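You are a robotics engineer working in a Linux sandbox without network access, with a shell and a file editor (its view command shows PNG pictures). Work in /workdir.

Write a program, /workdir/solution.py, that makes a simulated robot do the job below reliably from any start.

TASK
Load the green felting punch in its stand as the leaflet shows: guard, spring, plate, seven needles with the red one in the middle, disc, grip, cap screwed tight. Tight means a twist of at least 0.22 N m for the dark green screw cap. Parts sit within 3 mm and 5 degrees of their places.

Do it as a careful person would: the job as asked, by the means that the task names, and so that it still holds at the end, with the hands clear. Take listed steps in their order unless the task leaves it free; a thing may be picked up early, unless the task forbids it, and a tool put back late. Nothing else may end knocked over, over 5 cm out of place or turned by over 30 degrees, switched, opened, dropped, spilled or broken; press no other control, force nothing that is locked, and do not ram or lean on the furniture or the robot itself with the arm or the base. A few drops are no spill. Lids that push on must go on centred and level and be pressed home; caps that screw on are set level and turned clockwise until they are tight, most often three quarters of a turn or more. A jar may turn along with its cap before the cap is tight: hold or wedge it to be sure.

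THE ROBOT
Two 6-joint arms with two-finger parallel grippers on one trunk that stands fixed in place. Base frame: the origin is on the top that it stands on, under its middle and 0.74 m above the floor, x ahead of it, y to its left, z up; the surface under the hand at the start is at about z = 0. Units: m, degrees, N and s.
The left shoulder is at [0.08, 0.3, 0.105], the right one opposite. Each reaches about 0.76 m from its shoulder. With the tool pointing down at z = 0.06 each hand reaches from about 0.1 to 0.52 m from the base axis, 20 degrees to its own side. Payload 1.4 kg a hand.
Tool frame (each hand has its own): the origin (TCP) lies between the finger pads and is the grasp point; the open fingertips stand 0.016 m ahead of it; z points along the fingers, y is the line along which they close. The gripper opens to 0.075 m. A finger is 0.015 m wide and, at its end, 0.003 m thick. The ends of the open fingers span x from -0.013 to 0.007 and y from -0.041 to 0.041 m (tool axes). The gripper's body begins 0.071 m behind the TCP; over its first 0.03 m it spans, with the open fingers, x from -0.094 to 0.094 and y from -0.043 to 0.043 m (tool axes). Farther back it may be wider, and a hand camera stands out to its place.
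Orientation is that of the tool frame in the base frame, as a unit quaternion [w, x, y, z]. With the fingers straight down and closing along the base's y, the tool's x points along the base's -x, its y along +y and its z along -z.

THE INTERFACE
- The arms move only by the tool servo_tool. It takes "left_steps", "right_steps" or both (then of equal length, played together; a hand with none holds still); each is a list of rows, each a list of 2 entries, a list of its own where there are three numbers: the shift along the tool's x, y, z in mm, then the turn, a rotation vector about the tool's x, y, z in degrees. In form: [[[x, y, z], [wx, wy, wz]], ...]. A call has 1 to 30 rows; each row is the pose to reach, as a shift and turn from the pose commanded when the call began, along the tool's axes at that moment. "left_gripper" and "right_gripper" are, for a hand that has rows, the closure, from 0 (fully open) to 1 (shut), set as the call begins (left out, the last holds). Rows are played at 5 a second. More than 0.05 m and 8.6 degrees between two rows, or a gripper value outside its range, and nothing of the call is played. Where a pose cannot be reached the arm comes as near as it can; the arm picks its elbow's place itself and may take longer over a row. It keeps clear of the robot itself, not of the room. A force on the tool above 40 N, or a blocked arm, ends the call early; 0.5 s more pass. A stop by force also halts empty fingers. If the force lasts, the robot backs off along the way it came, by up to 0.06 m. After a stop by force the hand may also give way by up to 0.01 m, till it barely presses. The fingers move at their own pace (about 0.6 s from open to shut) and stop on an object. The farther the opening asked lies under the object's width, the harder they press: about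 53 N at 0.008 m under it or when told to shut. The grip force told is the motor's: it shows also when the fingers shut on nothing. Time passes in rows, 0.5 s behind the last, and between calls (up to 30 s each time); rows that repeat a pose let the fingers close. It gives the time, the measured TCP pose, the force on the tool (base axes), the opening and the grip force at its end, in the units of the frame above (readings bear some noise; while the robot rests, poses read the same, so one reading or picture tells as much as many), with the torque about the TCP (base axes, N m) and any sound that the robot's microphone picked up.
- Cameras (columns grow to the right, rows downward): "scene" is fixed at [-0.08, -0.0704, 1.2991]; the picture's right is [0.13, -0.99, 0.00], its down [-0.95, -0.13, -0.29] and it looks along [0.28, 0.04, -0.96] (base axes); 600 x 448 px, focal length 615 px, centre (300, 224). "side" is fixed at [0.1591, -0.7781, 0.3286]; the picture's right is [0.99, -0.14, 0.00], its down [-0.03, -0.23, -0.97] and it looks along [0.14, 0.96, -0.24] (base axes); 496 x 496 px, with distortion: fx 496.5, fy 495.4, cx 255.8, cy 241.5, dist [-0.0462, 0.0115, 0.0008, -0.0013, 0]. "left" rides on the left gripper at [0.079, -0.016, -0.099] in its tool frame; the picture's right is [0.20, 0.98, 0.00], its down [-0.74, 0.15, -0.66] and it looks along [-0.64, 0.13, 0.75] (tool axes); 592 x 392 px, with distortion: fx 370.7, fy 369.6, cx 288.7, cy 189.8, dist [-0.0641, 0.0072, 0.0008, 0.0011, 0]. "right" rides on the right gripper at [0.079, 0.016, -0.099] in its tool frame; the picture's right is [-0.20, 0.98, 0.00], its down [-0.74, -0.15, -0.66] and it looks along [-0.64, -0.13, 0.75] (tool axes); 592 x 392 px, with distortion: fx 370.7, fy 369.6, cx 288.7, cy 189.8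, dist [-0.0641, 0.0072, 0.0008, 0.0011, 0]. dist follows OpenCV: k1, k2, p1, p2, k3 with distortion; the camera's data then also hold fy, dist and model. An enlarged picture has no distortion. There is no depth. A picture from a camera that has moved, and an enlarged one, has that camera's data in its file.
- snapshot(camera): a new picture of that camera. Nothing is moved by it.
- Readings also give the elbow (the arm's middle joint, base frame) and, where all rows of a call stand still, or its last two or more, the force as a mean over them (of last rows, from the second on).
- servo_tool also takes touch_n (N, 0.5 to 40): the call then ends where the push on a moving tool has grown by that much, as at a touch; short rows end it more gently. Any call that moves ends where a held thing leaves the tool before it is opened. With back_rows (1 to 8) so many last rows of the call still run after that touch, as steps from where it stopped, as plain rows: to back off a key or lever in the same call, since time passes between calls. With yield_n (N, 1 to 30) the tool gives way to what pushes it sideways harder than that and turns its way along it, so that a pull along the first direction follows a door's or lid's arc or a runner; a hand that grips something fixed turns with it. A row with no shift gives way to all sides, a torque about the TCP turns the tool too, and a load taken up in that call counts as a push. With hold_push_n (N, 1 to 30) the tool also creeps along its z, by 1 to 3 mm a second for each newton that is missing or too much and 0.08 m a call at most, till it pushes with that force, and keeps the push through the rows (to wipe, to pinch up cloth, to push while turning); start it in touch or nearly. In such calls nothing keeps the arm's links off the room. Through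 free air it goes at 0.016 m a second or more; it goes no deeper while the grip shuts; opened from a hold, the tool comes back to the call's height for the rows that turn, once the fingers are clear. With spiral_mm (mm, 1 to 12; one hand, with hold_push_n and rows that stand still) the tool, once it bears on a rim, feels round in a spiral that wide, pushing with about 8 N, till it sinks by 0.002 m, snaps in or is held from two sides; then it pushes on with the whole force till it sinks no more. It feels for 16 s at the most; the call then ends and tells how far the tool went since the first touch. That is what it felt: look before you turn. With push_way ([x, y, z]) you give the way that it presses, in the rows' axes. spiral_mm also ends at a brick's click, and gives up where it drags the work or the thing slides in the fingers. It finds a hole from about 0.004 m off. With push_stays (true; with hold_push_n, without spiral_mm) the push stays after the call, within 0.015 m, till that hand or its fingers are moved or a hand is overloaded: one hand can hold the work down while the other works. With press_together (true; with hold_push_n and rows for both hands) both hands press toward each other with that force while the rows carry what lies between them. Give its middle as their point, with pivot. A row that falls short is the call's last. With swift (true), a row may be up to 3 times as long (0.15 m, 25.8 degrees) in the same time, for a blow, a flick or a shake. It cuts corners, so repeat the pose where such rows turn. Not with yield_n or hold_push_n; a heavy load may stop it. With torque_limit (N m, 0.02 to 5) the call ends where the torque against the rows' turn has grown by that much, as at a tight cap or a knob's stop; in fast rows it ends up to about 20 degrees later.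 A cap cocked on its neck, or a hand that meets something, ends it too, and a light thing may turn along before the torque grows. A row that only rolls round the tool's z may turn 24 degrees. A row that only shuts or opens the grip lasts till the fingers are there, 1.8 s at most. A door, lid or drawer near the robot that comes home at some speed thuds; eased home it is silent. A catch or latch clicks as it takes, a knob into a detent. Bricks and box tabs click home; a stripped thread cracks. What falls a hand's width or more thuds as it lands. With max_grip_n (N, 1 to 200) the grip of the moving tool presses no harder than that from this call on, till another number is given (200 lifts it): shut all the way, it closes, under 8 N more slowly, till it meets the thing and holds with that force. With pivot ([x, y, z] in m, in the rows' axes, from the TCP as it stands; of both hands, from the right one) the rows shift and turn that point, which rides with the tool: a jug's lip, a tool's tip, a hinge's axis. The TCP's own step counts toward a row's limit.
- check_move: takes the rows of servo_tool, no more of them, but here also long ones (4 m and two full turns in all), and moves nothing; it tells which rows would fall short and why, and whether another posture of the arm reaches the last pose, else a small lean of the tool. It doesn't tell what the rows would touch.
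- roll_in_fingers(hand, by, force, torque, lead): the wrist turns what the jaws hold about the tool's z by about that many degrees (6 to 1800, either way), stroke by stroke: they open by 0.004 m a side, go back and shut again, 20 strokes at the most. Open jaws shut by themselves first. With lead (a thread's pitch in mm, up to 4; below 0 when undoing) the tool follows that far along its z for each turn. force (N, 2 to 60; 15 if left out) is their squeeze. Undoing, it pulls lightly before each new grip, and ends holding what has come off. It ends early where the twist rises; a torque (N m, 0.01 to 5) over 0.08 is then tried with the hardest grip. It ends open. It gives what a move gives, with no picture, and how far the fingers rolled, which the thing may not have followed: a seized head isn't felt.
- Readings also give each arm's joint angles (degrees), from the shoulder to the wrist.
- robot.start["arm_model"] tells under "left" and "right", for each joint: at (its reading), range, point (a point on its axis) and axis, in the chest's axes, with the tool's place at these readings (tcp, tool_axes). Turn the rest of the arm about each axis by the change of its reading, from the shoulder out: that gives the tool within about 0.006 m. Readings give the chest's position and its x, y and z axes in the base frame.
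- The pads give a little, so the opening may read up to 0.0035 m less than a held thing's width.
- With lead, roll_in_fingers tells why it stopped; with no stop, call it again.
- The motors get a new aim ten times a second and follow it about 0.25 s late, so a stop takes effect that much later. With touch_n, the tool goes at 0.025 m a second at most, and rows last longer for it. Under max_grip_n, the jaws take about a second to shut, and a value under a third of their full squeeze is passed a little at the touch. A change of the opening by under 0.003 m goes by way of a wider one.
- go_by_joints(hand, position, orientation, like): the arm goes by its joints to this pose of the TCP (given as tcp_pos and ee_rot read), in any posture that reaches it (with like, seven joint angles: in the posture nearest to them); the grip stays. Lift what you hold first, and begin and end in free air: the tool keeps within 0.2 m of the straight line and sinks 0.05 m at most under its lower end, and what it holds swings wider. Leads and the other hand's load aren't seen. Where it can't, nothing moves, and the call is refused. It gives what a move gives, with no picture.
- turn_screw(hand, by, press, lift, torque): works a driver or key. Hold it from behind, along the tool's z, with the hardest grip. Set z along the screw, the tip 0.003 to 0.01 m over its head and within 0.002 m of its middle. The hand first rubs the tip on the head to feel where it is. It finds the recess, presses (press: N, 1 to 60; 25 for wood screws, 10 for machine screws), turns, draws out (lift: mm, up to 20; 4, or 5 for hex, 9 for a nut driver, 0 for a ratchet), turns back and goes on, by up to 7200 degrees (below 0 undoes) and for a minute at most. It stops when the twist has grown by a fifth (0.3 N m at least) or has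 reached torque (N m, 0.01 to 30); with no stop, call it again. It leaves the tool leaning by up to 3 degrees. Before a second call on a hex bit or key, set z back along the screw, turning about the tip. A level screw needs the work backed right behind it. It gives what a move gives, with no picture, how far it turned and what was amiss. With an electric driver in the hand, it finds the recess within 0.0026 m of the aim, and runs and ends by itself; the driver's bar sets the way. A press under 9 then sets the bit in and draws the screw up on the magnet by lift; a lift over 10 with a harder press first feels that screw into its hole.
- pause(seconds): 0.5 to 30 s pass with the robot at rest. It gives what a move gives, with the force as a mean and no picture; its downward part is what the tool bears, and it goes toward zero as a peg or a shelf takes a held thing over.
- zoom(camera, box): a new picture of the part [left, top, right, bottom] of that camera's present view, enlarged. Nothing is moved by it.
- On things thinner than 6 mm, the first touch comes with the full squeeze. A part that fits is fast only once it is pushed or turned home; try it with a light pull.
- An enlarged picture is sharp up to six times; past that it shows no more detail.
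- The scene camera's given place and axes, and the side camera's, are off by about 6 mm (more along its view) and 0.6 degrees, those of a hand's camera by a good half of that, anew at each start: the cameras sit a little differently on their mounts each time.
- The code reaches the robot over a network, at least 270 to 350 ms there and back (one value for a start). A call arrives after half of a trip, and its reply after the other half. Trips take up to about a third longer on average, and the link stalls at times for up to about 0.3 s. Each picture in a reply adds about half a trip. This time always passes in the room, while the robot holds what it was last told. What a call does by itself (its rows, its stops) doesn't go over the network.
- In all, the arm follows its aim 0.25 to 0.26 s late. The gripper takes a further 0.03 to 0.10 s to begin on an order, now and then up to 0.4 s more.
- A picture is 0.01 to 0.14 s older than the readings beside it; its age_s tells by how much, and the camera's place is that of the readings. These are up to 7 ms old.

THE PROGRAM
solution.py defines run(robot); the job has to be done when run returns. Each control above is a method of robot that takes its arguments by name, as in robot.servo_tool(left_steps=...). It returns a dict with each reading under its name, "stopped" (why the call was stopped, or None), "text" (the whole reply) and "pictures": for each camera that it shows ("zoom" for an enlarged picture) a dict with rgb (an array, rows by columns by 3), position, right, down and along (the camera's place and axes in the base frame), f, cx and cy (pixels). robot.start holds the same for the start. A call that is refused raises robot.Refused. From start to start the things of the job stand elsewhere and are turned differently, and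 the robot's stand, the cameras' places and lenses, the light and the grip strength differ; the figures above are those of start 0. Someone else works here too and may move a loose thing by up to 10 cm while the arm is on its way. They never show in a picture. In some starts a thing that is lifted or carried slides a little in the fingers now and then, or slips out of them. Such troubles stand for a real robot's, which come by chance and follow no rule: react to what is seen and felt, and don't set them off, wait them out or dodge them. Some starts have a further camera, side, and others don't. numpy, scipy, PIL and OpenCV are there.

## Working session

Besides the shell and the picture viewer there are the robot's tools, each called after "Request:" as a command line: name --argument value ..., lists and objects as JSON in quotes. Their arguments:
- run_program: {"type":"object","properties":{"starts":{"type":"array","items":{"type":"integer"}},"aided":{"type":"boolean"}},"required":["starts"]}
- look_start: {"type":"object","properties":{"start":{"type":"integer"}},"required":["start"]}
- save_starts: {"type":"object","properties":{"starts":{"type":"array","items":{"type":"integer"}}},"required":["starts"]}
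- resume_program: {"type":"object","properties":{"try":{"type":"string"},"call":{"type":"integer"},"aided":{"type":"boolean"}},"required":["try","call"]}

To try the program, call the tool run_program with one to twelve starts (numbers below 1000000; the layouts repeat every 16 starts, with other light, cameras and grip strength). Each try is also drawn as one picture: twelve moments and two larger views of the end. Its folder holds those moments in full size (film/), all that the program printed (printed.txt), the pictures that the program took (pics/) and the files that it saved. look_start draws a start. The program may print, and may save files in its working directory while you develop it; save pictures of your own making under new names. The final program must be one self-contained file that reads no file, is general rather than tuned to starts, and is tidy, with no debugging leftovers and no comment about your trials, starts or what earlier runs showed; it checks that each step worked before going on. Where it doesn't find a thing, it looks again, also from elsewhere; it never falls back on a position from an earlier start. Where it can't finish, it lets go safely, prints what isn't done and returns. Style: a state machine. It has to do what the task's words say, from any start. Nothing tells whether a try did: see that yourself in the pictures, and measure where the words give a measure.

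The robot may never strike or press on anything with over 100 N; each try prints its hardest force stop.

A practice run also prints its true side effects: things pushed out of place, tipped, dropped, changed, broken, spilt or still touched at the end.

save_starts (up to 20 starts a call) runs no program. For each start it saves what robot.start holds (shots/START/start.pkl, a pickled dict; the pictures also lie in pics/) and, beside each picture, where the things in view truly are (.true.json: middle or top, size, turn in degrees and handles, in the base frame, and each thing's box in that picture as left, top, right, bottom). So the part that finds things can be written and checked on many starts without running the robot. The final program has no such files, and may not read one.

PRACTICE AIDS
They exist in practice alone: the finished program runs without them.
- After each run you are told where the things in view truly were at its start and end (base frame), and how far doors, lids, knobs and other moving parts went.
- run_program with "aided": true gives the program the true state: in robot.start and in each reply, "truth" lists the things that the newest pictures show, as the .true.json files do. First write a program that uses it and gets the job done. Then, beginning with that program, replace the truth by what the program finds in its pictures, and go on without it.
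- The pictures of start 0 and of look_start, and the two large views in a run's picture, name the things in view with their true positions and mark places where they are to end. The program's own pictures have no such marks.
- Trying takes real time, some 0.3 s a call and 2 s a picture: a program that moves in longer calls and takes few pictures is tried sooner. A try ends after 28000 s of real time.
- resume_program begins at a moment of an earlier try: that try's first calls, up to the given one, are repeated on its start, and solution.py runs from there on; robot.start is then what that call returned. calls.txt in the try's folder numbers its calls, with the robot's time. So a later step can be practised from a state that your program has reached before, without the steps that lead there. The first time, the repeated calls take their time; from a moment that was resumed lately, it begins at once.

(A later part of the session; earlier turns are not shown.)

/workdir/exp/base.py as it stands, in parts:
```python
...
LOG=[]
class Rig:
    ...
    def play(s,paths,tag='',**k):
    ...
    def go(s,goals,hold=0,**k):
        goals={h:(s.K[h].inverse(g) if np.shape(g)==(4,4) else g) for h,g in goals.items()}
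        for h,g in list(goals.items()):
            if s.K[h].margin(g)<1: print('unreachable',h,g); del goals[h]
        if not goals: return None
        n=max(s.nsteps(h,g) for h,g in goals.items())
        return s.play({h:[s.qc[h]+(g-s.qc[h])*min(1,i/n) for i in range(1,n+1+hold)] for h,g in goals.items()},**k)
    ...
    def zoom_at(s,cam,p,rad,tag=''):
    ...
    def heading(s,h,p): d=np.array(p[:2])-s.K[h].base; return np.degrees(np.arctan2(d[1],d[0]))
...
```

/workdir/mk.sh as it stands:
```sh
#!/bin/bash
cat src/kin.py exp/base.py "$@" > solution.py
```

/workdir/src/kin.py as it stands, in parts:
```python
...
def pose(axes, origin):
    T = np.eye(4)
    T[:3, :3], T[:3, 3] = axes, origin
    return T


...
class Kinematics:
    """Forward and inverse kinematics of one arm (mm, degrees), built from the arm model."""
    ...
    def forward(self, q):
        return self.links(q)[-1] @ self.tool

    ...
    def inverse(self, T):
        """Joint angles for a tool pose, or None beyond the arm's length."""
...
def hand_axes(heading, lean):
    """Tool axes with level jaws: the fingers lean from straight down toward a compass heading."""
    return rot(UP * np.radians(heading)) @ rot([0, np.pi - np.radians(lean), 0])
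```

Request:
run_program --starts '[0,1,2,3,4,5,6,8,9,10]' --aided true

```text
start 0: the program ran to its end; ended at 92 s after 33 calls; force stops 0; side effects: none; picture: runs/008_start0/film.png
truly, at the start (base frame, m): clear guard tube middle [0.395, 0.05, 0.018], turned -106.0 degrees; guard spring middle [0.127, 0.062, 0.012], turned -66.0 degrees; white needle plate middle [0.171, 0.214, 0.013], turned -75.0 degrees; red topped needle middle [0.318, 0.086, 0.047], turned -4.0 degrees; yellow topped needle middle [0.316, 0.056, 0.047], turned -4.0 degrees; yellow topped needle middle [0.313, 0.026, 0.047], turned -4.0 degrees; yellow topped needle middle [0.327, 0.206, 0.047], turned -4.0 degrees; yellow topped needle middle [0.32, 0.116, 0.047], turned -4.0 degrees; black pressure disc middle [0.386, -0.07, 0.007], turned 136.0 degrees; orange grip ring middle [0.265, -0.167, 0.01], turned -101.0 degrees; dark green screw cap middle [0.318, -0.26, 0.022], turned -25.0 degrees; folded teal t-shirt middle [0.293, -0.424, 0.03], turned -89.0 degrees; folded teal t-shirt middle [0.299, -0.419, 0.01], turned -91.0 degrees; beech needle rack middle [0.318, 0.116, 0.023], turned -94.0 degrees; mended teal t-shirt middle [0.549, -0.417, 0.033], its own corners (two of the hem, then the upper outer ends) [[0.451, -0.443, 0.002], [0.542, -0.455, 0.002], [0.622, -0.484, 0.003], [0.508, -0.348, 0.003]], the middle of its top edge [0.651, -0.383, 0.009], 22% lying open; green punch barrel middle [0.265, -0.08, 0.07], turned -90.0 degrees
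truly, at the end (base frame, m): clear guard tube middle [0.395, 0.05, 0.018], turned -106.0 degrees; guard spring middle [0.127, 0.062, 0.012], turned -66.0 degrees; white needle plate middle [0.171, 0.214, 0.013], turned -75.0 degrees; red topped needle middle [0.318, 0.086, 0.047], turned -4.0 degrees; yellow topped needle middle [0.316, 0.056, 0.047], turned -4.0 degrees; yellow topped needle middle [0.313, 0.026, 0.047], turned -4.0 degrees; yellow topped needle middle [0.327, 0.206, 0.047], turned -4.0 degrees; yellow topped needle middle [0.32, 0.116, 0.047], turned -4.0 degrees; black pressure disc middle [0.386, -0.07, 0.007], turned 136.0 degrees; orange grip ring middle [0.265, -0.167, 0.01], turned -101.0 degrees; dark green screw cap middle [0.318, -0.26, 0.022], turned -25.0 degrees; green punch barrel middle [0.265, -0.08, 0.07], turned -90.0 degrees; beech needle rack middle [0.318, 0.116, 0.023], turned -94.0 degrees; punch leaflet middle [0.575, -0.021, 0.133], turned -78.0 degrees; folded teal t-shirt middle [0.293, -0.424, 0.03], turned -89.0 degrees; folded teal t-shirt middle [0.299, -0.419, 0.01], turned -91.0 degrees
wall 22:44:04
real 142.2207691669464

start 1: the program ran to its end; ended at 135 s after 49 calls; force stops 0; side effects: none; picture: runs/008_start1/film.png
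truly, at the start (base frame, m): clear guard tube middle [0.138, -0.154, 0.018], turned -65.0 degrees; guard spring middle [0.267, 0.175, 0.012], turned -53.0 degrees; white needle plate middle [0.204, 0.316, 0.013], turned -54.0 degrees; red topped needle middle [0.393, 0.207, 0.047], turned 11.0 degrees; yellow topped needle middle [0.399, 0.178, 0.047], turned 11.0 degrees; yellow topped needle middle [0.371, 0.325, 0.047], turned 11.0 degrees; yellow topped needle middle [0.376, 0.296, 0.047], turned 11.0 degrees; yellow topped needle middle [0.382, 0.266, 0.047], turned 11.0 degrees; yellow topped needle middle [0.388, 0.237, 0.047], turned 11.0 degrees; black pressure disc middle [0.286, -0.114, 0.007], turned -72.0 degrees; orange grip ring middle [0.37, -0.115, 0.01], turned -105.0 degrees; dark green screw cap middle [0.133, 0.028, 0.022], turned 114.0 degrees; beech needle rack middle [0.385, 0.236, 0.023], turned -79.0 degrees; folded teal t-shirt middle [0.293, -0.324, 0.03], turned -89.0 degrees; folded teal t-shirt middle [0.299, -0.319, 0.01], turned -91.0 degrees; mended teal t-shirt middle [0.549, -0.317, 0.033], its own corners (two of the hem, then the upper outer ends) [[0.451, -0.343, 0.002], [0.542, -0.355, 0.002], [0.622, -0.384, 0.003], [0.508, -0.248, 0.003]], the middle of its top edge [0.651, -0.283, 0.009], 22% lying open
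truly, at the end (base frame, m): clear guard tube middle [0.138, -0.154, 0.018], turned -65.0 degrees; guard spring middle [0.267, 0.175, 0.012], turned -53.0 degrees; white needle plate middle [0.204, 0.316, 0.013], turned -54.0 degrees; red topped needle middle [0.393, 0.207, 0.047], turned 11.0 degrees; yellow topped needle middle [0.399, 0.178, 0.047], turned 11.0 degrees; yellow topped needle middle [0.371, 0.325, 0.047], turned 11.0 degrees; yellow topped needle middle [0.376, 0.296, 0.047], turned 11.0 degrees; yellow topped needle middle [0.382, 0.266, 0.047], turned 11.0 degrees; yellow topped needle middle [0.388, 0.237, 0.047], turned 11.0 degrees; black pressure disc middle [0.286, -0.114, 0.007], turned -72.0 degrees; orange grip ring middle [0.37, -0.115, 0.01], turned -105.0 degrees; dark green screw cap middle [0.133, 0.028, 0.022], turned 114.0 degrees; punch leaflet middle [0.555, 0.101, 0.133], turned -92.0 degrees; folded teal t-shirt middle [0.293, -0.324, 0.03], turned -89.0 degrees; folded teal t-shirt middle [0.299, -0.319, 0.01], turned -91.0 degrees; green punch barrel middle [0.265, 0.02, 0.07], turned -90.0 degrees
wall 22:43:21
real 228.0464904308319

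start 2: the program ran to its end; ended at 201 s after 51 calls; force stops 0; side effects: none; picture: runs/008_start2/film.png
truly, at the start (base frame, m): clear guard tube middle [0.068, 0.125, 0.018], turned 61.0 degrees; guard spring middle [0.165, 0.087, 0.012], turned -122.0 degrees; white needle plate middle [0.237, 0.305, 0.013], turned 40.0 degrees; yellow topped needle middle [0.324, 0.205, 0.047], turned 9.0 degrees; black pressure disc middle [0.172, -0.013, 0.007], turned 178.0 degrees; orange grip ring middle [0.193, -0.204, 0.01], turned -86.0 degrees; dark green screw cap middle [0.374, -0.064, 0.022], turned 128.0 degrees; folded teal t-shirt middle [0.293, -0.424, 0.03], turned -89.0 degrees; folded teal t-shirt middle [0.299, -0.419, 0.01], turned -91.0 degrees; beech needle rack middle [0.336, 0.116, 0.023], turned -81.0 degrees; mended teal t-shirt middle [0.549, -0.417, 0.033], its own corners (two of the hem, then the upper outer ends) [[0.451, -0.443, 0.002], [0.542, -0.455, 0.002], [0.622, -0.484, 0.003], [0.508, -0.348, 0.003]], the middle of its top edge [0.651, -0.383, 0.009], 22% lying open; green punch barrel middle [0.265, -0.08, 0.07], turned -90.0 degrees; punch leaflet middle [0.547, 0.057, 0.133], turned -83.0 degrees
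truly, at the end (base frame, m): clear guard tube middle [0.068, 0.125, 0.018], turned 61.0 degrees; guard spring middle [0.165, 0.087, 0.012], turned -122.0 degrees; white needle plate middle [0.237, 0.305, 0.013], turned 40.0 degrees; yellow topped needle middle [0.351, 0.027, 0.047], turned 9.0 degrees; yellow topped needle middle [0.324, 0.205, 0.047], turned 9.0 degrees; black pressure disc middle [0.172, -0.013, 0.007], turned 178.0 degrees; orange grip ring middle [0.193, -0.204, 0.01], turned -86.0 degrees; dark green screw cap middle [0.374, -0.064, 0.022], turned 128.0 degrees; green punch barrel middle [0.265, -0.08, 0.07], turned -90.0 degrees; beech needle rack middle [0.336, 0.116, 0.023], turned -81.0 degrees; punch leaflet middle [0.547, 0.057, 0.133], turned -83.0 degrees; folded teal t-shirt middle [0.293, -0.424, 0.03], turned -89.0 degrees; folded teal t-shirt middle [0.299, -0.419, 0.01], turned -91.0 degrees; mended teal t-shirt middle [0.549, -0.417, 0.033], its own corners (two of the hem, then the upper outer ends) [[0.451, -0.443, 0.002], [0.542, -0.455, 0.002], [0.622, -0.484, 0.003], [0.508, -0.348, 0.003]], the middle of its top edge [0.651, -0.383, 0.009], 22% lying open
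wall 22:43:23
real 323.4081721305847

start 3: the program ran to its end; ended at 203 s after 51 calls; force stops 0; side effects: none; picture: runs/008_start3/film.png
truly, at the start (base frame, m): clear guard tube middle [0.194, 0.193, 0.018], turned -83.0 degrees; guard spring middle [0.188, 0.114, 0.012], turned -128.0 degrees; white needle plate middle [0.253, 0.206, 0.013], turned -9.0 degrees; yellow topped needle middle [0.338, 0.22, 0.047], turned -2.0 degrees; black pressure disc middle [0.259, -0.19, 0.007], turned 130.0 degrees; orange grip ring middle [0.119, -0.12, 0.01], turned -69.0 degrees; dark green screw cap middle [0.197, 0.014, 0.022], turned 94.0 degrees; beech needle rack middle [0.333, 0.13, 0.023], turned -92.0 degrees; punch leaflet middle [0.51, 0.111, 0.133], turned -85.0 degrees; folded teal t-shirt middle [0.293, -0.424, 0.03], turned -89.0 degrees; folded teal t-shirt middle [0.299, -0.419, 0.01], turned -91.0 degrees; mended teal t-shirt middle [0.549, -0.417, 0.033], its own corners (two of the hem, then the upper outer ends) [[0.451, -0.443, 0.002], [0.542, -0.455, 0.002], [0.622, -0.484, 0.003], [0.508, -0.348, 0.003]], the middle of its top edge [0.651, -0.383, 0.009], 22% lying open; green punch barrel middle [0.265, -0.08, 0.07], turned -90.0 degrees
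truly, at the end (base frame, m): clear guard tube middle [0.194, 0.193, 0.018], turned -83.0 degrees; guard spring middle [0.188, 0.114, 0.012], turned -128.0 degrees; white needle plate middle [0.253, 0.206, 0.013], turned -9.0 degrees; yellow topped needle middle [0.338, 0.22, 0.047], turned -2.0 degrees; black pressure disc middle [0.259, -0.19, 0.007], turned 130.0 degrees; orange grip ring middle [0.119, -0.12, 0.01], turned -69.0 degrees; dark green screw cap middle [0.197, 0.014, 0.022], turned 94.0 degrees; punch leaflet middle [0.51, 0.111, 0.133], turned -85.0 degrees; green punch barrel middle [0.265, -0.08, 0.07], turned -90.0 degrees; beech needle rack middle [0.333, 0.13, 0.023], turned -92.0 degrees; folded teal t-shirt middle [0.293, -0.424, 0.03], turned -89.0 degrees; folded teal t-shirt middle [0.299, -0.419, 0.01], turned -91.0 degrees; mended teal t-shirt middle [0.549, -0.417, 0.033], its own corners (two of the hem, then the upper outer ends) [[0.451, -0.443, 0.002], [0.542, -0.455, 0.002], [0.622, -0.484, 0.003], [0.508, -0.348, 0.003]], the middle of its top edge [0.651, -0.383, 0.009], 22% lying open
wall 22:44:05
real 300.29988193511963

start 4: the program ran to its end; ended at 200 s after 51 calls; force stops 0; side effects: none; picture: runs/008_start4/film.png
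truly, at the start (base frame, m): clear guard tube middle [0.357, 0.227, 0.018], turned 75.0 degrees; guard spring middle [0.132, -0.011, 0.012], turned -98.0 degrees; white needle plate middle [0.177, 0.168, 0.013], turned -130.0 degrees; red topped needle middle [0.362, 0.017, 0.047], turned 25.0 degrees; yellow topped needle middle [0.375, -0.011, 0.047], turned 25.0 degrees; yellow topped needle middle [0.312, 0.126, 0.047], turned 25.0 degrees; yellow topped needle middle [0.325, 0.098, 0.047], turned 25.0 degrees; yellow topped needle middle [0.337, 0.071, 0.047], turned 25.0 degrees; yellow topped needle middle [0.35, 0.044, 0.047], turned 25.0 degrees; black pressure disc middle [0.166, -0.194, 0.007], turned 81.0 degrees; orange grip ring middle [0.391, -0.289, 0.01], turned 47.0 degrees; dark green screw cap middle [0.376, -0.118, 0.022], turned 74.0 degrees; green punch barrel middle [0.265, -0.13, 0.07], turned -90.0 degrees; folded teal t-shirt middle [0.293, -0.474, 0.03], turned -89.0 degrees; folded teal t-shirt middle [0.299, -0.469, 0.01], turned -91.0 degrees; mended teal t-shirt middle [0.549, -0.467, 0.033], its own corners (two of the hem, then the upper outer ends) [[0.451, -0.493, 0.002], [0.542, -0.505, 0.002], [0.622, -0.534, 0.003], [0.508, -0.398, 0.003]], the middle of its top edge [0.651, -0.433, 0.009], 22% lying open
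truly, at the end (base frame, m): clear guard tube middle [0.357, 0.227, 0.018], turned 75.0 degrees; guard spring middle [0.132, -0.011, 0.012], turned -98.0 degrees; white needle plate middle [0.177, 0.168, 0.013], turned -130.0 degrees; red topped needle middle [0.362, 0.017, 0.047], turned 25.0 degrees; yellow topped needle middle [0.375, -0.011, 0.047], turned 25.0 degrees; yellow topped needle middle [0.387, -0.038, 0.047], turned 25.0 degrees; yellow topped needle middle [0.312, 0.126, 0.047], turned 25.0 degrees; yellow topped needle middle [0.325, 0.098, 0.047], turned 25.0 degrees; yellow topped needle middle [0.337, 0.071, 0.047], turned 25.0 degrees; yellow topped needle middle [0.35, 0.044, 0.047], turned 25.0 degrees; black pressure disc middle [0.166, -0.194, 0.007], turned 81.0 degrees; orange grip ring middle [0.391, -0.289, 0.01], turned 47.0 degrees; dark green screw cap middle [0.376, -0.118, 0.022], turned 74.0 degrees; green punch barrel middle [0.265, -0.13, 0.07], turned -90.0 degrees; beech needle rack middle [0.348, 0.043, 0.023], turned -65.0 degrees; punch leaflet middle [0.571, -0.102, 0.133], turned -88.0 degrees
wall 22:44:55
real 284.18963980674744

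start 5: the program ran to its end; ended at 204 s after 51 calls; force stops 0; side effects: none; picture: runs/008_start5/film.png
truly, at the start (base frame, m): clear guard tube middle [0.396, -0.073, 0.018], turned 10.0 degrees; guard spring middle [0.232, 0.099, 0.012], turned -87.0 degrees; white needle plate middle [0.228, 0.226, 0.013], turned 178.0 degrees; yellow topped needle middle [0.358, 0.024, 0.047], turned 4.0 degrees; yellow topped needle middle [0.361, -0.006, 0.047], turned 4.0 degrees; yellow topped needle middle [0.347, 0.174, 0.047], turned 4.0 degrees; yellow topped needle middle [0.349, 0.144, 0.047], turned 4.0 degrees; yellow topped needle middle [0.351, 0.114, 0.047], turned 4.0 degrees; black pressure disc middle [0.25, -0.192, 0.007], turned -113.0 degrees; orange grip ring middle [0.173, -0.169, 0.01], turned -146.0 degrees; dark green screw cap middle [0.099, -0.081, 0.022], turned 102.0 degrees; folded teal t-shirt middle [0.293, -0.424, 0.03], turned -89.0 degrees; folded teal t-shirt middle [0.299, -0.419, 0.01], turned -91.0 degrees; mended teal t-shirt middle [0.549, -0.417, 0.033], its own corners (two of the hem, then the upper outer ends) [[0.451, -0.443, 0.002], [0.542, -0.455, 0.002], [0.622, -0.484, 0.003], [0.508, -0.348, 0.003]], the middle of its top edge [0.651, -0.383, 0.009], 22% lying open; beech needle rack middle [0.352, 0.084, 0.023], turned -86.0 degrees; green punch barrel middle [0.265, -0.08, 0.07], turned -90.0 degrees
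truly, at the end (base frame, m): clear guard tube middle [0.396, -0.073, 0.018], turned 10.0 degrees; guard spring middle [0.232, 0.099, 0.012], turned -87.0 degrees; white needle plate middle [0.228, 0.226, 0.013], turned 178.0 degrees; red topped needle middle [0.356, 0.054, 0.047], turned 4.0 degrees; yellow topped needle middle [0.358, 0.024, 0.047], turned 4.0 degrees; yellow topped needle middle [0.361, -0.006, 0.047], turned 4.0 degrees; yellow topped needle middle [0.347, 0.174, 0.047], turned 4.0 degrees; yellow topped needle middle [0.349, 0.144, 0.047], turned 4.0 degrees; yellow topped needle middle [0.351, 0.114, 0.047], turned 4.0 degrees; black pressure disc middle [0.25, -0.192, 0.007], turned -113.0 degrees; orange grip ring middle [0.173, -0.169, 0.01], turned -146.0 degrees; dark green screw cap middle [0.099, -0.081, 0.022], turned 102.0 degrees; beech needle rack middle [0.352, 0.084, 0.023], turned -86.0 degrees; green punch barrel middle [0.265, -0.08, 0.07], turned -90.0 degrees; punch leaflet middle [0.564, -0.017, 0.133], turned -81.0 degrees; folded teal t-shirt middle [0.293, -0.424, 0.03], turned -89.0 degrees
wall 22:44:09
real 298.6906912326813

start 6: the program ran to its end; ended at 116 s after 25 calls; force stops 0; side effects: punch leaflet is still touched; picture: runs/008_start6/film.png
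truly, at the start (base frame, m): clear guard tube middle [0.163, 0.053, 0.018], turned -57.0 degrees; guard spring middle [0.177, 0.124, 0.012], turned -66.0 degrees; white needle plate middle [0.006, 0.161, 0.013], turned -163.0 degrees; red topped needle middle [0.257, 0.162, 0.047], turned -4.0 degrees; yellow topped needle middle [0.252, 0.102, 0.047], turned -4.0 degrees; yellow topped needle middle [0.265, 0.282, 0.047], turned -4.0 degrees; yellow topped needle middle [0.263, 0.252, 0.047], turned -4.0 degrees; yellow topped needle middle [0.259, 0.192, 0.047], turned -4.0 degrees; black pressure disc middle [0.081, -0.066, 0.007], turned -106.0 degrees; orange grip ring middle [0.372, -0.202, 0.01], turned -127.0 degrees; dark green screw cap middle [0.283, -0.058, 0.022], turned 111.0 degrees; mended teal t-shirt middle [0.499, -0.367, 0.033], its own corners (two of the hem, then the upper outer ends) [[0.401, -0.393, 0.002], [0.492, -0.405, 0.002], [0.572, -0.434, 0.003], [0.458, -0.298, 0.003]], the middle of its top edge [0.601, -0.333, 0.009], 22% lying open; beech needle rack middle [0.257, 0.192, 0.023], turned -94.0 degrees; folded teal t-shirt middle [0.243, -0.374, 0.03], turned -89.0 degrees; folded teal t-shirt middle [0.249, -0.369, 0.01], turned -91.0 degrees; punch leaflet middle [0.433, 0.08, 0.133], turned -90.0 degrees
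truly, at the end (base frame, m): clear guard tube middle [0.163, 0.053, 0.018], turned -57.0 degrees; guard spring middle [0.177, 0.124, 0.012], turned -66.0 degrees; white needle plate middle [0.006, 0.161, 0.013], turned -163.0 degrees; red topped needle middle [0.257, 0.162, 0.047], turned -4.0 degrees; yellow topped needle middle [0.252, 0.102, 0.047], turned -4.0 degrees; yellow topped needle middle [0.265, 0.282, 0.047], turned -4.0 degrees; yellow topped needle middle [0.263, 0.252, 0.047], turned -4.0 degrees; yellow topped needle middle [0.259, 0.192, 0.047], turned -4.0 degrees; black pressure disc middle [0.081, -0.066, 0.007], turned -106.0 degrees; orange grip ring middle [0.372, -0.202, 0.01], turned -127.0 degrees; dark green screw cap middle [0.283, -0.058, 0.022], turned 111.0 degrees; punch leaflet middle [0.445, 0.081, 0.133], turned -92.0 degrees; green punch barrel middle [0.215, -0.03, 0.07], turned -90.0 degrees; beech needle rack middle [0.257, 0.192, 0.023], turned -94.0 degrees; folded teal t-shirt middle [0.243, -0.374, 0.03], turned -89.0 degrees; folded teal t-shirt middle [0.249, -0.369, 0.01], turned -91.0 degrees
wall 22:43:23
real 220.08450937271118

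start 8: the program ran to its end; ended at 133 s after 25 calls; force stops 0; side effects: none; picture: runs/008_start8/film.png
truly, at the start (base frame, m): clear guard tube middle [0.158, -0.126, 0.018], turned 1.0 degrees; guard spring middle [0.245, 0.095, 0.012], turned 167.0 degrees; white needle plate middle [0.181, 0.246, 0.013], turned 12.0 degrees; yellow topped needle middle [0.339, 0.067, 0.047], turned -21.0 degrees; yellow topped needle middle [0.404, 0.234, 0.047], turned -21.0 degrees; yellow topped needle middle [0.393, 0.206, 0.047], turned -21.0 degrees; yellow topped needle middle [0.382, 0.178, 0.047], turned -21.0 degrees; yellow topped needle middle [0.371, 0.15, 0.047], turned -21.0 degrees; black pressure disc middle [0.383, -0.007, 0.007], turned -50.0 degrees; orange grip ring middle [0.389, -0.122, 0.01], turned -158.0 degrees; dark green screw cap middle [0.194, -0.02, 0.022], turned -178.0 degrees; beech needle rack middle [0.369, 0.151, 0.023], turned -111.0 degrees; folded teal t-shirt middle [0.293, -0.424, 0.03], turned -89.0 degrees; folded teal t-shirt middle [0.299, -0.419, 0.01], turned -91.0 degrees; mended teal t-shirt middle [0.549, -0.417, 0.033], its own corners (two of the hem, then the upper outer ends) [[0.451, -0.443, 0.002], [0.542, -0.455, 0.002], [0.622, -0.484, 0.003], [0.508, -0.348, 0.003]], the middle of its top edge [0.651, -0.383, 0.009], 22% lying open; green punch barrel middle [0.265, -0.08, 0.07], turned -90.0 degrees
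truly, at the end (base frame, m): clear guard tube middle [0.158, -0.126, 0.018], turned 1.0 degrees; guard spring middle [0.245, 0.095, 0.012], turned 167.0 degrees; white needle plate middle [0.181, 0.246, 0.013], turned 12.0 degrees; yellow topped needle middle [0.339, 0.067, 0.047], turned -21.0 degrees; yellow topped needle middle [0.404, 0.234, 0.047], turned -21.0 degrees; yellow topped needle middle [0.393, 0.206, 0.047], turned -21.0 degrees; yellow topped needle middle [0.382, 0.178, 0.047], turned -21.0 degrees; yellow topped needle middle [0.371, 0.15, 0.047], turned -21.0 degrees; black pressure disc middle [0.383, -0.007, 0.007], turned -50.0 degrees; orange grip ring middle [0.389, -0.122, 0.01], turned -158.0 degrees; dark green screw cap middle [0.194, -0.02, 0.022], turned -178.0 degrees; beech needle rack middle [0.369, 0.151, 0.023], turned -111.0 degrees; green punch barrel middle [0.265, -0.08, 0.07], turned -90.0 degrees; punch leaflet middle [0.566, 0.003, 0.133], turned -88.0 degrees; folded teal t-shirt middle [0.293, -0.424, 0.03], turned -89.0 degrees; folded teal t-shirt middle [0.299, -0.419, 0.01], turned -91.0 degrees
wall 22:44:56
real 211.60307478904724

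start 9: the program ran to its end; ended at 133 s after 25 calls; force stops 0; side effects: none; picture: runs/008_start9/film.png
truly, at the start (base frame, m): clear guard tube middle [0.357, 0.163, 0.018], turned 157.0 degrees; guard spring middle [0.157, 0.13, 0.012], turned -52.0 degrees; white needle plate middle [0.237, 0.362, 0.013], turned -84.0 degrees; red topped needle middle [0.282, 0.135, 0.047], turned 0.0 degrees; yellow topped needle middle [0.282, 0.075, 0.047], turned 0.0 degrees; black pressure disc middle [0.306, -0.184, 0.007], turned -81.0 degrees; orange grip ring middle [0.174, -0.19, 0.01], turned -111.0 degrees; dark green screw cap middle [0.28, -0.116, 0.022], turned -123.0 degrees; mended teal t-shirt middle [0.499, -0.367, 0.033], its own corners (two of the hem, then the upper outer ends) [[0.401, -0.393, 0.002], [0.492, -0.405, 0.002], [0.572, -0.434, 0.003], [0.458, -0.298, 0.003]], the middle of its top edge [0.601, -0.333, 0.009], 22% lying open; folded teal t-shirt middle [0.243, -0.374, 0.03], turned -89.0 degrees; beech needle rack middle [0.28, 0.165, 0.023], turned -90.0 degrees; folded teal t-shirt middle [0.249, -0.369, 0.01], turned -91.0 degrees; punch leaflet middle [0.531, -0.003, 0.133], turned -95.0 degrees; green punch barrel middle [0.215, -0.03, 0.07], turned -90.0 degrees; light switch rocker middle [0.686, 0.35, 0.453], turned to 7.0 degrees (shut -7.0, open 7.0)
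truly, at the end (base frame, m): clear guard tube middle [0.357, 0.163, 0.018], turned 157.0 degrees; guard spring middle [0.157, 0.13, 0.012], turned -52.0 degrees; white needle plate middle [0.237, 0.362, 0.013], turned -84.0 degrees; red topped needle middle [0.282, 0.135, 0.047], turned 0.0 degrees; yellow topped needle middle [0.282, 0.075, 0.047], turned 0.0 degrees; black pressure disc middle [0.306, -0.184, 0.007], turned -81.0 degrees; orange grip ring middle [0.174, -0.19, 0.01], turned -111.0 degrees; dark green screw cap middle [0.28, -0.116, 0.022], turned -123.0 degrees; punch leaflet middle [0.531, -0.003, 0.133], turned -95.0 degrees; beech needle rack middle [0.28, 0.165, 0.023], turned -90.0 degrees; folded teal t-shirt middle [0.243, -0.374, 0.03], turned -89.0 degrees; green punch barrel middle [0.215, -0.03, 0.07], turned -90.0 degrees; folded teal t-shirt middle [0.249, -0.369, 0.01], turned -91.0 degrees; mended teal t-shirt middle [0.499, -0.367, 0.033], its own corners (two of the hem, then the upper outer ends) [[0.401, -0.393, 0.002], [0.492, -0.405, 0.002], [0.572, -0.434, 0.003], [0.458, -0.298, 0.003]], the middle of its top edge [0.601, -0.333, 0.009], 22% lying open
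truly, parts that move: light switch rocker turns from -7 (shut) to 7 (open) degrees: 7 at the start, 7 to 7 on the way, 7 at the end
wall 22:43:17
real 229.77872347831726

start 10: the program ran to its end; ended at 115 s after 25 calls; force stops 0; side effects: none; picture: runs/008_start10/film.png
truly, at the start (base frame, m): clear guard tube middle [0.01, 0.112, 0.018], turned -144.0 degrees; guard spring middle [0.134, 0.027, 0.012], turned -120.0 degrees; white needle plate middle [0.165, 0.226, 0.013], turned 70.0 degrees; red topped needle middle [0.311, -0.026, 0.047], turned 3.0 degrees; yellow topped needle middle [0.313, -0.056, 0.047], turned 3.0 degrees; yellow topped needle middle [0.314, -0.086, 0.047], turned 3.0 degrees; yellow topped needle middle [0.308, 0.034, 0.047], turned 3.0 degrees; yellow topped needle middle [0.309, 0.004, 0.047], turned 3.0 degrees; black pressure disc middle [0.138, -0.303, 0.007], turned 100.0 degrees; orange grip ring middle [0.322, -0.242, 0.01], turned -22.0 degrees; dark green screw cap middle [0.138, -0.119, 0.022], turned 116.0 degrees; mended teal t-shirt middle [0.499, -0.467, 0.033], its own corners (two of the hem, then the upper outer ends) [[0.401, -0.493, 0.002], [0.492, -0.505, 0.002], [0.572, -0.534, 0.003], [0.458, -0.398, 0.003]], the middle of its top edge [0.601, -0.433, 0.009], 22% lying open; green punch barrel middle [0.215, -0.13, 0.07], turned -90.0 degrees; folded teal t-shirt middle [0.243, -0.474, 0.03], turned -89.0 degrees; folded teal t-shirt middle [0.249, -0.469, 0.01], turned -91.0 degrees; punch leaflet middle [0.498, -0.008, 0.133], turned -81.0 degrees
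truly, at the end (base frame, m): clear guard tube middle [0.01, 0.112, 0.018], turned -144.0 degrees; guard spring middle [0.134, 0.027, 0.012], turned -120.0 degrees; white needle plate middle [0.165, 0.226, 0.013], turned 70.0 degrees; red topped needle middle [0.311, -0.026, 0.047], turned 3.0 degrees; yellow topped needle middle [0.312, -0.056, 0.047], turned 3.0 degrees; yellow topped needle middle [0.314, -0.086, 0.047], turned 3.0 degrees; yellow topped needle middle [0.307, 0.034, 0.048], turned 3.0 degrees; yellow topped needle middle [0.309, 0.004, 0.048], turned 3.0 degrees; black pressure disc middle [0.138, -0.303, 0.007], turned 100.0 degrees; orange grip ring middle [0.322, -0.242, 0.01], turned -22.0 degrees; dark green screw cap middle [0.138, -0.119, 0.022], turned 116.0 degrees; green punch barrel middle [0.215, -0.13, 0.07], turned -90.0 degrees; beech needle rack middle [0.307, 0.004, 0.023], turned -87.0 degrees; punch leaflet middle [0.48, -0.134, 0.133], turned -74.0 degrees; folded teal t-shirt middle [0.243, -0.474, 0.03], turned -89.0 degrees; folded teal t-shirt middle [0.249, -0.469, 0.01], turned -91.0 degrees
wall 22:44:07
real 201.10181427001953
```

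```bash
cd /workdir && cat > a1.py <<'E'
import pickle,collections
exec(open('src/kin.py').read())
np.set_printoptions(precision=2,suppress=True,linewidth=200)
for st in (0,1,2,3,4,5,6,8,9,10):
    s=pickle.load(open(f'shots/{st}/start.pkl','rb')); K={h:Kinematics(s['arm_model'][h],np.array([0,0,.105])) for h in('left','right')}
    L=pickle.load(open(f'runs/008_start{st}/log.pkl','rb')); D=collections.defaultdict(list)
    for e in L:
        if e['tag']:
            for h in K:
                if st==6 and h=='left': continue
                dq=np.array(e['r'][h+'_joint angles'])[[0,1,3,4,5,6]]-e['qc'][h]; dp=np.array(e['r'][h+'_tcp_pos'])*1000-K[h].forward(e['qc'][h])[:3,3]
                D[e['tag']].append(np.r_[dq,dp])
    print(st)
    for k,v in D.items():
        v=np.array(v); print(f'  {k:16}',v.mean(0),v.std(0))
E
python3 a1.py
```

```text
0
  amp 1.0 8        [-0.07  0.59 -0.03  0.33 -0.2   0.09 -0.66  0.39 -3.65] [0.06 0.33 0.11 0.18 0.17 0.16 0.57 0.59 2.56]
  amp 1.0 9        [-0.08  0.59 -0.02  0.29 -0.14  0.05 -0.47  0.34 -3.69] [0.06 0.33 0.11 0.19 0.12 0.11 0.58 0.43 2.52]
  amp 1.3 8        [-0.06  0.52  0.02  0.2  -0.09  0.04 -0.22  0.17 -3.4 ] [0.07 0.28 0.07 0.11 0.06 0.09 0.46 0.41 2.25]
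  amp 1.3 9        [-0.03  0.51  0.02  0.19 -0.07  0.01 -0.3   0.14 -3.41] [0.06 0.28 0.07 0.1  0.07 0.06 0.37 0.38 2.14]
  amp 1.6 8        [-0.04  0.46  0.02  0.18 -0.01 -0.03 -0.19  0.25 -2.84] [0.05 0.21 0.05 0.13 0.06 0.04 0.41 0.32 1.72]
  amp 1.6 9        [-0.01  0.44  0.04  0.24  0.04 -0.04 -0.49  0.06 -2.88] [0.06 0.21 0.05 0.05 0.05 0.05 0.28 0.43 1.73]
  amp 1.9 8        [-0.07  0.37  0.03  0.14 -0.07 -0.03 -0.15  0.21 -2.56] [0.05 0.2  0.05 0.14 0.04 0.04 0.32 0.4  1.61]
  amp 1.9 9        [-0.04  0.39  0.05  0.33  0.   -0.03 -0.82  0.2  -2.86] [0.07 0.19 0.05 0.09 0.05 0.04 0.45 0.95 1.56]
1
  amp 1.0 8        [-0.03  0.46 -0.23  0.38 -0.09  0.   -0.3  -0.51 -1.76] [0.11 0.31 0.16 0.12 0.15 0.29 0.7  0.98 1.84]
  amp 1.0 9        [-0.07  0.42 -0.18  0.36 -0.04 -0.05 -0.24 -0.54 -1.81] [0.08 0.29 0.12 0.1  0.13 0.22 0.63 0.78 1.9 ]
  amp 1.3 8        [-0.04  0.34 -0.11  0.28 -0.05 -0.02 -0.38 -0.18 -1.66] [0.09 0.26 0.07 0.13 0.09 0.2  0.44 0.72 1.82]
  amp 1.3 9        [-0.06  0.35 -0.1   0.26 -0.03 -0.06 -0.31 -0.43 -1.66] [0.12 0.26 0.05 0.13 0.08 0.17 0.53 0.79 1.76]
  amp 1.6 8        [-0.07  0.31 -0.08  0.24 -0.09 -0.01 -0.36 -0.16 -1.71] [0.05 0.24 0.09 0.1  0.11 0.08 0.41 0.35 1.75]
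  amp 1.6 9        [-0.07  0.31 -0.09  0.24 -0.01 -0.07 -0.2  -0.09 -1.65] [0.06 0.24 0.08 0.09 0.09 0.04 0.3  0.53 1.71]
  amp 1.9 8        [-0.02  0.27  0.02  0.13 -0.05  0.03 -0.36 -0.1  -1.78] [0.06 0.21 0.07 0.1  0.1  0.1  0.25 0.37 1.59]
  amp 1.9 9        [ 0.01  0.29  0.02  0.21  0.04 -0.09 -0.56 -0.31 -1.81] [0.03 0.2  0.07 0.07 0.07 0.06 0.37 0.52 1.55]
  amp 2.4 8        [-0.03  0.15  0.16  0.08 -0.19  0.03 -0.95  0.09 -2.05] [0.06 0.21 0.11 0.1  0.09 0.13 0.24 0.31 1.31]
  amp 2.4 9        [-0.02  0.24 -0.04  0.25  0.12 -0.14 -0.43 -0.31 -1.39] [0.07 0.14 0.12 0.11 0.08 0.09 0.29 0.8  1.02]
  amp 3.0 8        [-0.02 -0.03  0.46 -0.1  -0.25  0.13 -1.44  0.21 -2.31] [0.06 0.12 0.24 0.13 0.05 0.13 0.39 0.34 1.21]
  amp 3.0 9        [-0.04  0.21 -0.2   0.41  0.14 -0.22 -0.31 -0.3  -0.19] [0.08 0.07 0.08 0.11 0.07 0.04 0.32 1.05 0.29]
2
  set 1.9 0.8 8    [-0.01  0.09  0.22  0.17  0.03 -0.06 -1.2   0.19 -1.8 ] [0.15 0.33 0.29 0.18 0.14 0.15 0.98 1.01 1.78]
  set 1.9 0.8 14   [ 0.01  0.18  0.17  0.18  0.02 -0.1  -1.03  0.   -2.01] [0.1  0.3  0.22 0.12 0.09 0.15 0.8  0.94 2.  ]
  set 1.9 1.0 24   [ 0.04  0.18  0.14  0.2   0.01 -0.06 -1.04  0.27 -1.99] [0.11 0.15 0.2  0.12 0.09 0.14 0.52 0.7  1.5 ]
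  set 1.9 1.4 10   [-0.01  0.13  0.22  0.1   0.02 -0.08 -0.82  0.16 -2.08] [0.13 0.14 0.25 0.16 0.08 0.17 0.66 1.04 1.32]
  set 1.6 1.0 12   [ 0.06  0.03  0.18  0.15  0.04 -0.05 -1.14  0.43 -1.25] [0.13 0.23 0.25 0.19 0.09 0.18 0.77 0.86 1.45]
3
  set 1.9 0.8 8    [ 0.01  0.3  -0.03  0.16  0.01 -0.04 -0.26 -0.08 -1.64] [0.1  0.25 0.27 0.21 0.1  0.16 0.99 0.65 1.08]
  set 1.9 0.8 14   [-0.02  0.12  0.03  0.23  0.05 -0.03 -0.81 -0.13 -1.08] [0.11 0.26 0.27 0.18 0.11 0.13 0.8  1.08 1.58]
  set 1.9 1.0 24   [-0.03  0.17  0.08  0.16  0.02 -0.04 -0.6  -0.16 -1.54] [0.09 0.29 0.16 0.15 0.1  0.11 0.79 0.76 1.63]
  set 1.9 1.4 10   [-0.01  0.2   0.06  0.13  0.01 -0.02 -0.5  -0.08 -1.59] [0.1  0.23 0.25 0.16 0.08 0.14 0.64 0.59 1.85]
  set 1.6 1.0 12   [ 0.    0.21  0.09  0.11  0.   -0.06 -0.41 -0.03 -1.69] [0.09 0.32 0.32 0.22 0.11 0.16 0.85 0.7  1.61]
4
  set 1.9 0.8 8    [-0.06  0.14  0.27 -0.08  0.02 -0.04 -0.25 -0.22 -2.04] [0.15 0.4  0.34 0.3  0.14 0.26 1.4  1.04 2.48]
  set 1.9 0.8 14   [-0.04  0.25  0.2   0.09 -0.02 -0.02 -0.7  -0.1  -2.59] [0.09 0.39 0.3  0.3  0.14 0.2  1.14 0.89 2.03]
  set 1.9 1.0 24   [-0.05  0.11  0.19  0.03 -0.05 -0.06 -0.61 -0.4  -1.6 ] [0.18 0.31 0.24 0.16 0.1  0.17 0.67 1.08 2.22]
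  set 1.9 1.4 10   [-0.02  0.12  0.2   0.1  -0.06 -0.04 -0.92 -0.28 -1.8 ] [0.16 0.35 0.3  0.34 0.11 0.19 1.37 1.06 2.13]
  set 1.6 1.0 12   [-0.07  0.18  0.08  0.2  -0.03 -0.12 -0.71 -0.36 -1.5 ] [0.11 0.3  0.28 0.27 0.16 0.22 1.31 1.07 1.68]
5
  set 1.9 0.8 8    [-0.05  0.27 -0.11  0.32  0.06 -0.06 -0.38 -0.12 -1.16] [0.16 0.39 0.24 0.24 0.16 0.25 0.94 1.17 1.82]
  set 1.9 0.8 14   [-0.08  0.19 -0.1   0.12  0.06 -0.08  0.3   0.03 -0.54] [0.1  0.41 0.17 0.23 0.14 0.2  0.57 0.87 2.28]
  set 1.9 1.0 24   [-0.05  0.31  0.01 -0.01  0.03 -0.05  0.41 -0.25 -1.86] [0.1  0.33 0.17 0.19 0.11 0.16 0.68 0.59 1.86]
  set 1.9 1.4 10   [-0.02  0.26 -0.07  0.05  0.05 -0.03  0.46 -0.11 -1.06] [0.12 0.39 0.21 0.24 0.12 0.2  1.11 0.61 2.08]
  set 1.6 1.0 12   [-0.01  0.05  0.09 -0.02  0.08  0.04 -0.07 -0.18 -0.45] [0.13 0.43 0.21 0.25 0.15 0.19 0.98 0.87 2.21]
6
  up               [ 0.02  0.21  0.4   0.08  0.08 -0.03 -1.55 -0.85 -2.67] [0.09 0.14 0.18 0.12 0.07 0.11 0.61 0.51 0.73]
  down 3           [ 0.01  0.28 -0.09  0.21  0.04  0.   -0.17 -0.25 -0.81] [0.14 0.04 0.08 0.07 0.12 0.17 0.24 0.27 0.16]
  down 6           [-0.07  0.22 -0.2   0.21  0.08 -0.07 -0.1  -0.36 -0.14] [0.06 0.2  0.05 0.05 0.05 0.07 0.01 0.48 0.65]
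  down 12          [ 0.01  0.22 -0.16  0.21  0.1   0.   -0.   -0.14 -0.27] [0.04 0.03 0.16 0.14 0.01 0.06 0.2  0.14 0.49]
  down 25          [ 0.09  0.12  0.    0.07  0.16  0.05 -0.26  0.03 -0.44] [0.05 0.05 0.05 0.04 0.04 0.14 0.25 0.46 0.14]
8
  up               [-0.04  0.04  0.34  0.   -0.02 -0.04 -1.05  0.09 -1.99] [0.11 0.27 0.22 0.15 0.09 0.19 0.81 1.04 1.28]
  down 3           [-0.05  0.25 -0.27  0.36 -0.02 -0.07 -0.12 -0.01 -0.31] [0.08 0.22 0.18 0.08 0.03 0.11 0.77 0.43 1.72]
  down 6           [-0.01  0.14 -0.22  0.32  0.01 -0.04 -0.26  0.45  0.38] [0.07 0.15 0.11 0.1  0.07 0.16 0.76 0.39 0.56]
  down 12          [-0.04  0.4  -0.21  0.46  0.02 -0.09 -0.51  0.01 -1.54] [0.11 0.23 0.15 0.05 0.06 0.13 0.42 0.78 2.41]
  down 25          [ 0.03  0.18 -0.13  0.33  0.01 -0.02 -0.65  0.2  -0.53] [0.11 0.11 0.17 0.1  0.05 0.18 0.51 0.6  1.02]
9
  up               [-0.04  0.21  0.09 -0.1  -0.01 -0.14  0.42 -0.21 -1.48] [0.11 0.27 0.23 0.25 0.12 0.16 0.69 0.56 1.7 ]
  down 3           [-0.05  0.36 -0.12  0.36 -0.09 -0.11 -0.44  0.11 -1.77] [0.09 0.26 0.13 0.1  0.14 0.06 0.38 0.61 1.86]
  down 6           [-0.08  0.29 -0.29  0.45 -0.01 -0.15 -0.14 -0.36 -0.37] [0.15 0.22 0.08 0.11 0.11 0.12 0.42 0.63 1.7 ]
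  down 12          [-0.03  0.33 -0.21  0.41  0.01 -0.06 -0.38  0.13 -1.12] [0.06 0.17 0.13 0.1  0.03 0.11 0.61 0.58 1.62]
  down 25          [-0.05  0.32 -0.12  0.31 -0.01 -0.09 -0.31  0.28 -1.44] [0.08 0.1  0.07 0.11 0.04 0.1  0.52 0.64 1.09]
10
  up               [-0.02  0.23  0.33 -0.04 -0.02 -0.04 -0.67 -0.22 -3.05] [0.11 0.27 0.31 0.21 0.09 0.11 0.67 0.77 1.73]
  down 3           [-0.02  0.35 -0.07  0.29 -0.02 -0.03 -0.39  0.09 -1.88] [0.08 0.37 0.21 0.22 0.09 0.15 0.51 0.64 2.01]
  down 6           [ 0.01  0.38  0.1   0.21  0.02 -0.01 -0.79 -0.4  -2.87] [0.12 0.23 0.32 0.26 0.04 0.13 0.33 0.79 2.28]
  down 12          [-0.02  0.36  0.07  0.1  -0.03 -0.02 -0.36  0.03 -2.58] [0.09 0.22 0.19 0.2  0.13 0.08 0.6  0.49 1.66]
  down 25          [ 0.02  0.46 -0.05  0.12 -0.02 -0.01 -0.11 -0.08 -2.59] [0.07 0.19 0.14 0.12 0.09 0.13 0.31 0.45 2.12]
```

```bash
cd /workdir && cat runs/006_start0/pics/020_zoom.json; echo; cat > exp/e6.py <<'E'
import os
BAND=np.array([.36,.63,.74,.67,.65,.58])
def main(g,robot):
    st=int(os.getcwd().split('start')[-1]); rng=np.random.default_rng(st)
    B=[np.array(t['centre'])*1000 for t in robot.start['truth'] if 'barrel' in t['name']][0]
    for P,le in (({'left':B+[-20,45,110],'right':B+[-80,-100,40]},(30,25)),({'left':B+[-60,130,70],'right':B+[-15,-25,65]},(35,12))):
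        A={h:hand_axes(g.heading(h,P[h]),l) for h,l in zip(P,le)}
        Q={h:g.K[h].inverse(pose(A[h],P[h])) for h in P}
        g.go({h:pose(hand_axes(g.heading(h,P[h]),35),np.r_[P[h][:2],190]) for h in P})
        g.go(Q,hold=3)
        for k in range(42):
            kick=(1,1.5,2)[k%3]; paths={}; aim={}
            for h in P:
                q=g.q(h); e=np.exp(rng.uniform(np.log(.07),np.log(1.2),6))*np.sign(rng.normal(0,1,6)+(Q[h]-q)*.7)
                aim[h]=q+e; L=BAND*np.sign(e)
                paths[h]=[q+e+L*kick]+[q+e+L]*(1 if st%2 else 4)+[q+e]*(1-st%2)
            g.play(paths,tag=f'step {kick}'); LOG[-1]['aim']=aim
            if k<20:
                for h in P: g.zoom_at(h,B,48,'b')
E
./mk.sh exp/e6.py
```

```text
{"position": [0.0861, 0.1418, 0.156], "right": [0.8848, 0.4656, -0.0214], "down": [0.3362, -0.606, 0.7209], "along": [0.3227, -0.645, -0.6927], "f": 746.0, "cx": 290.6, "cy": 389.9, "age_s": 0.092}
```

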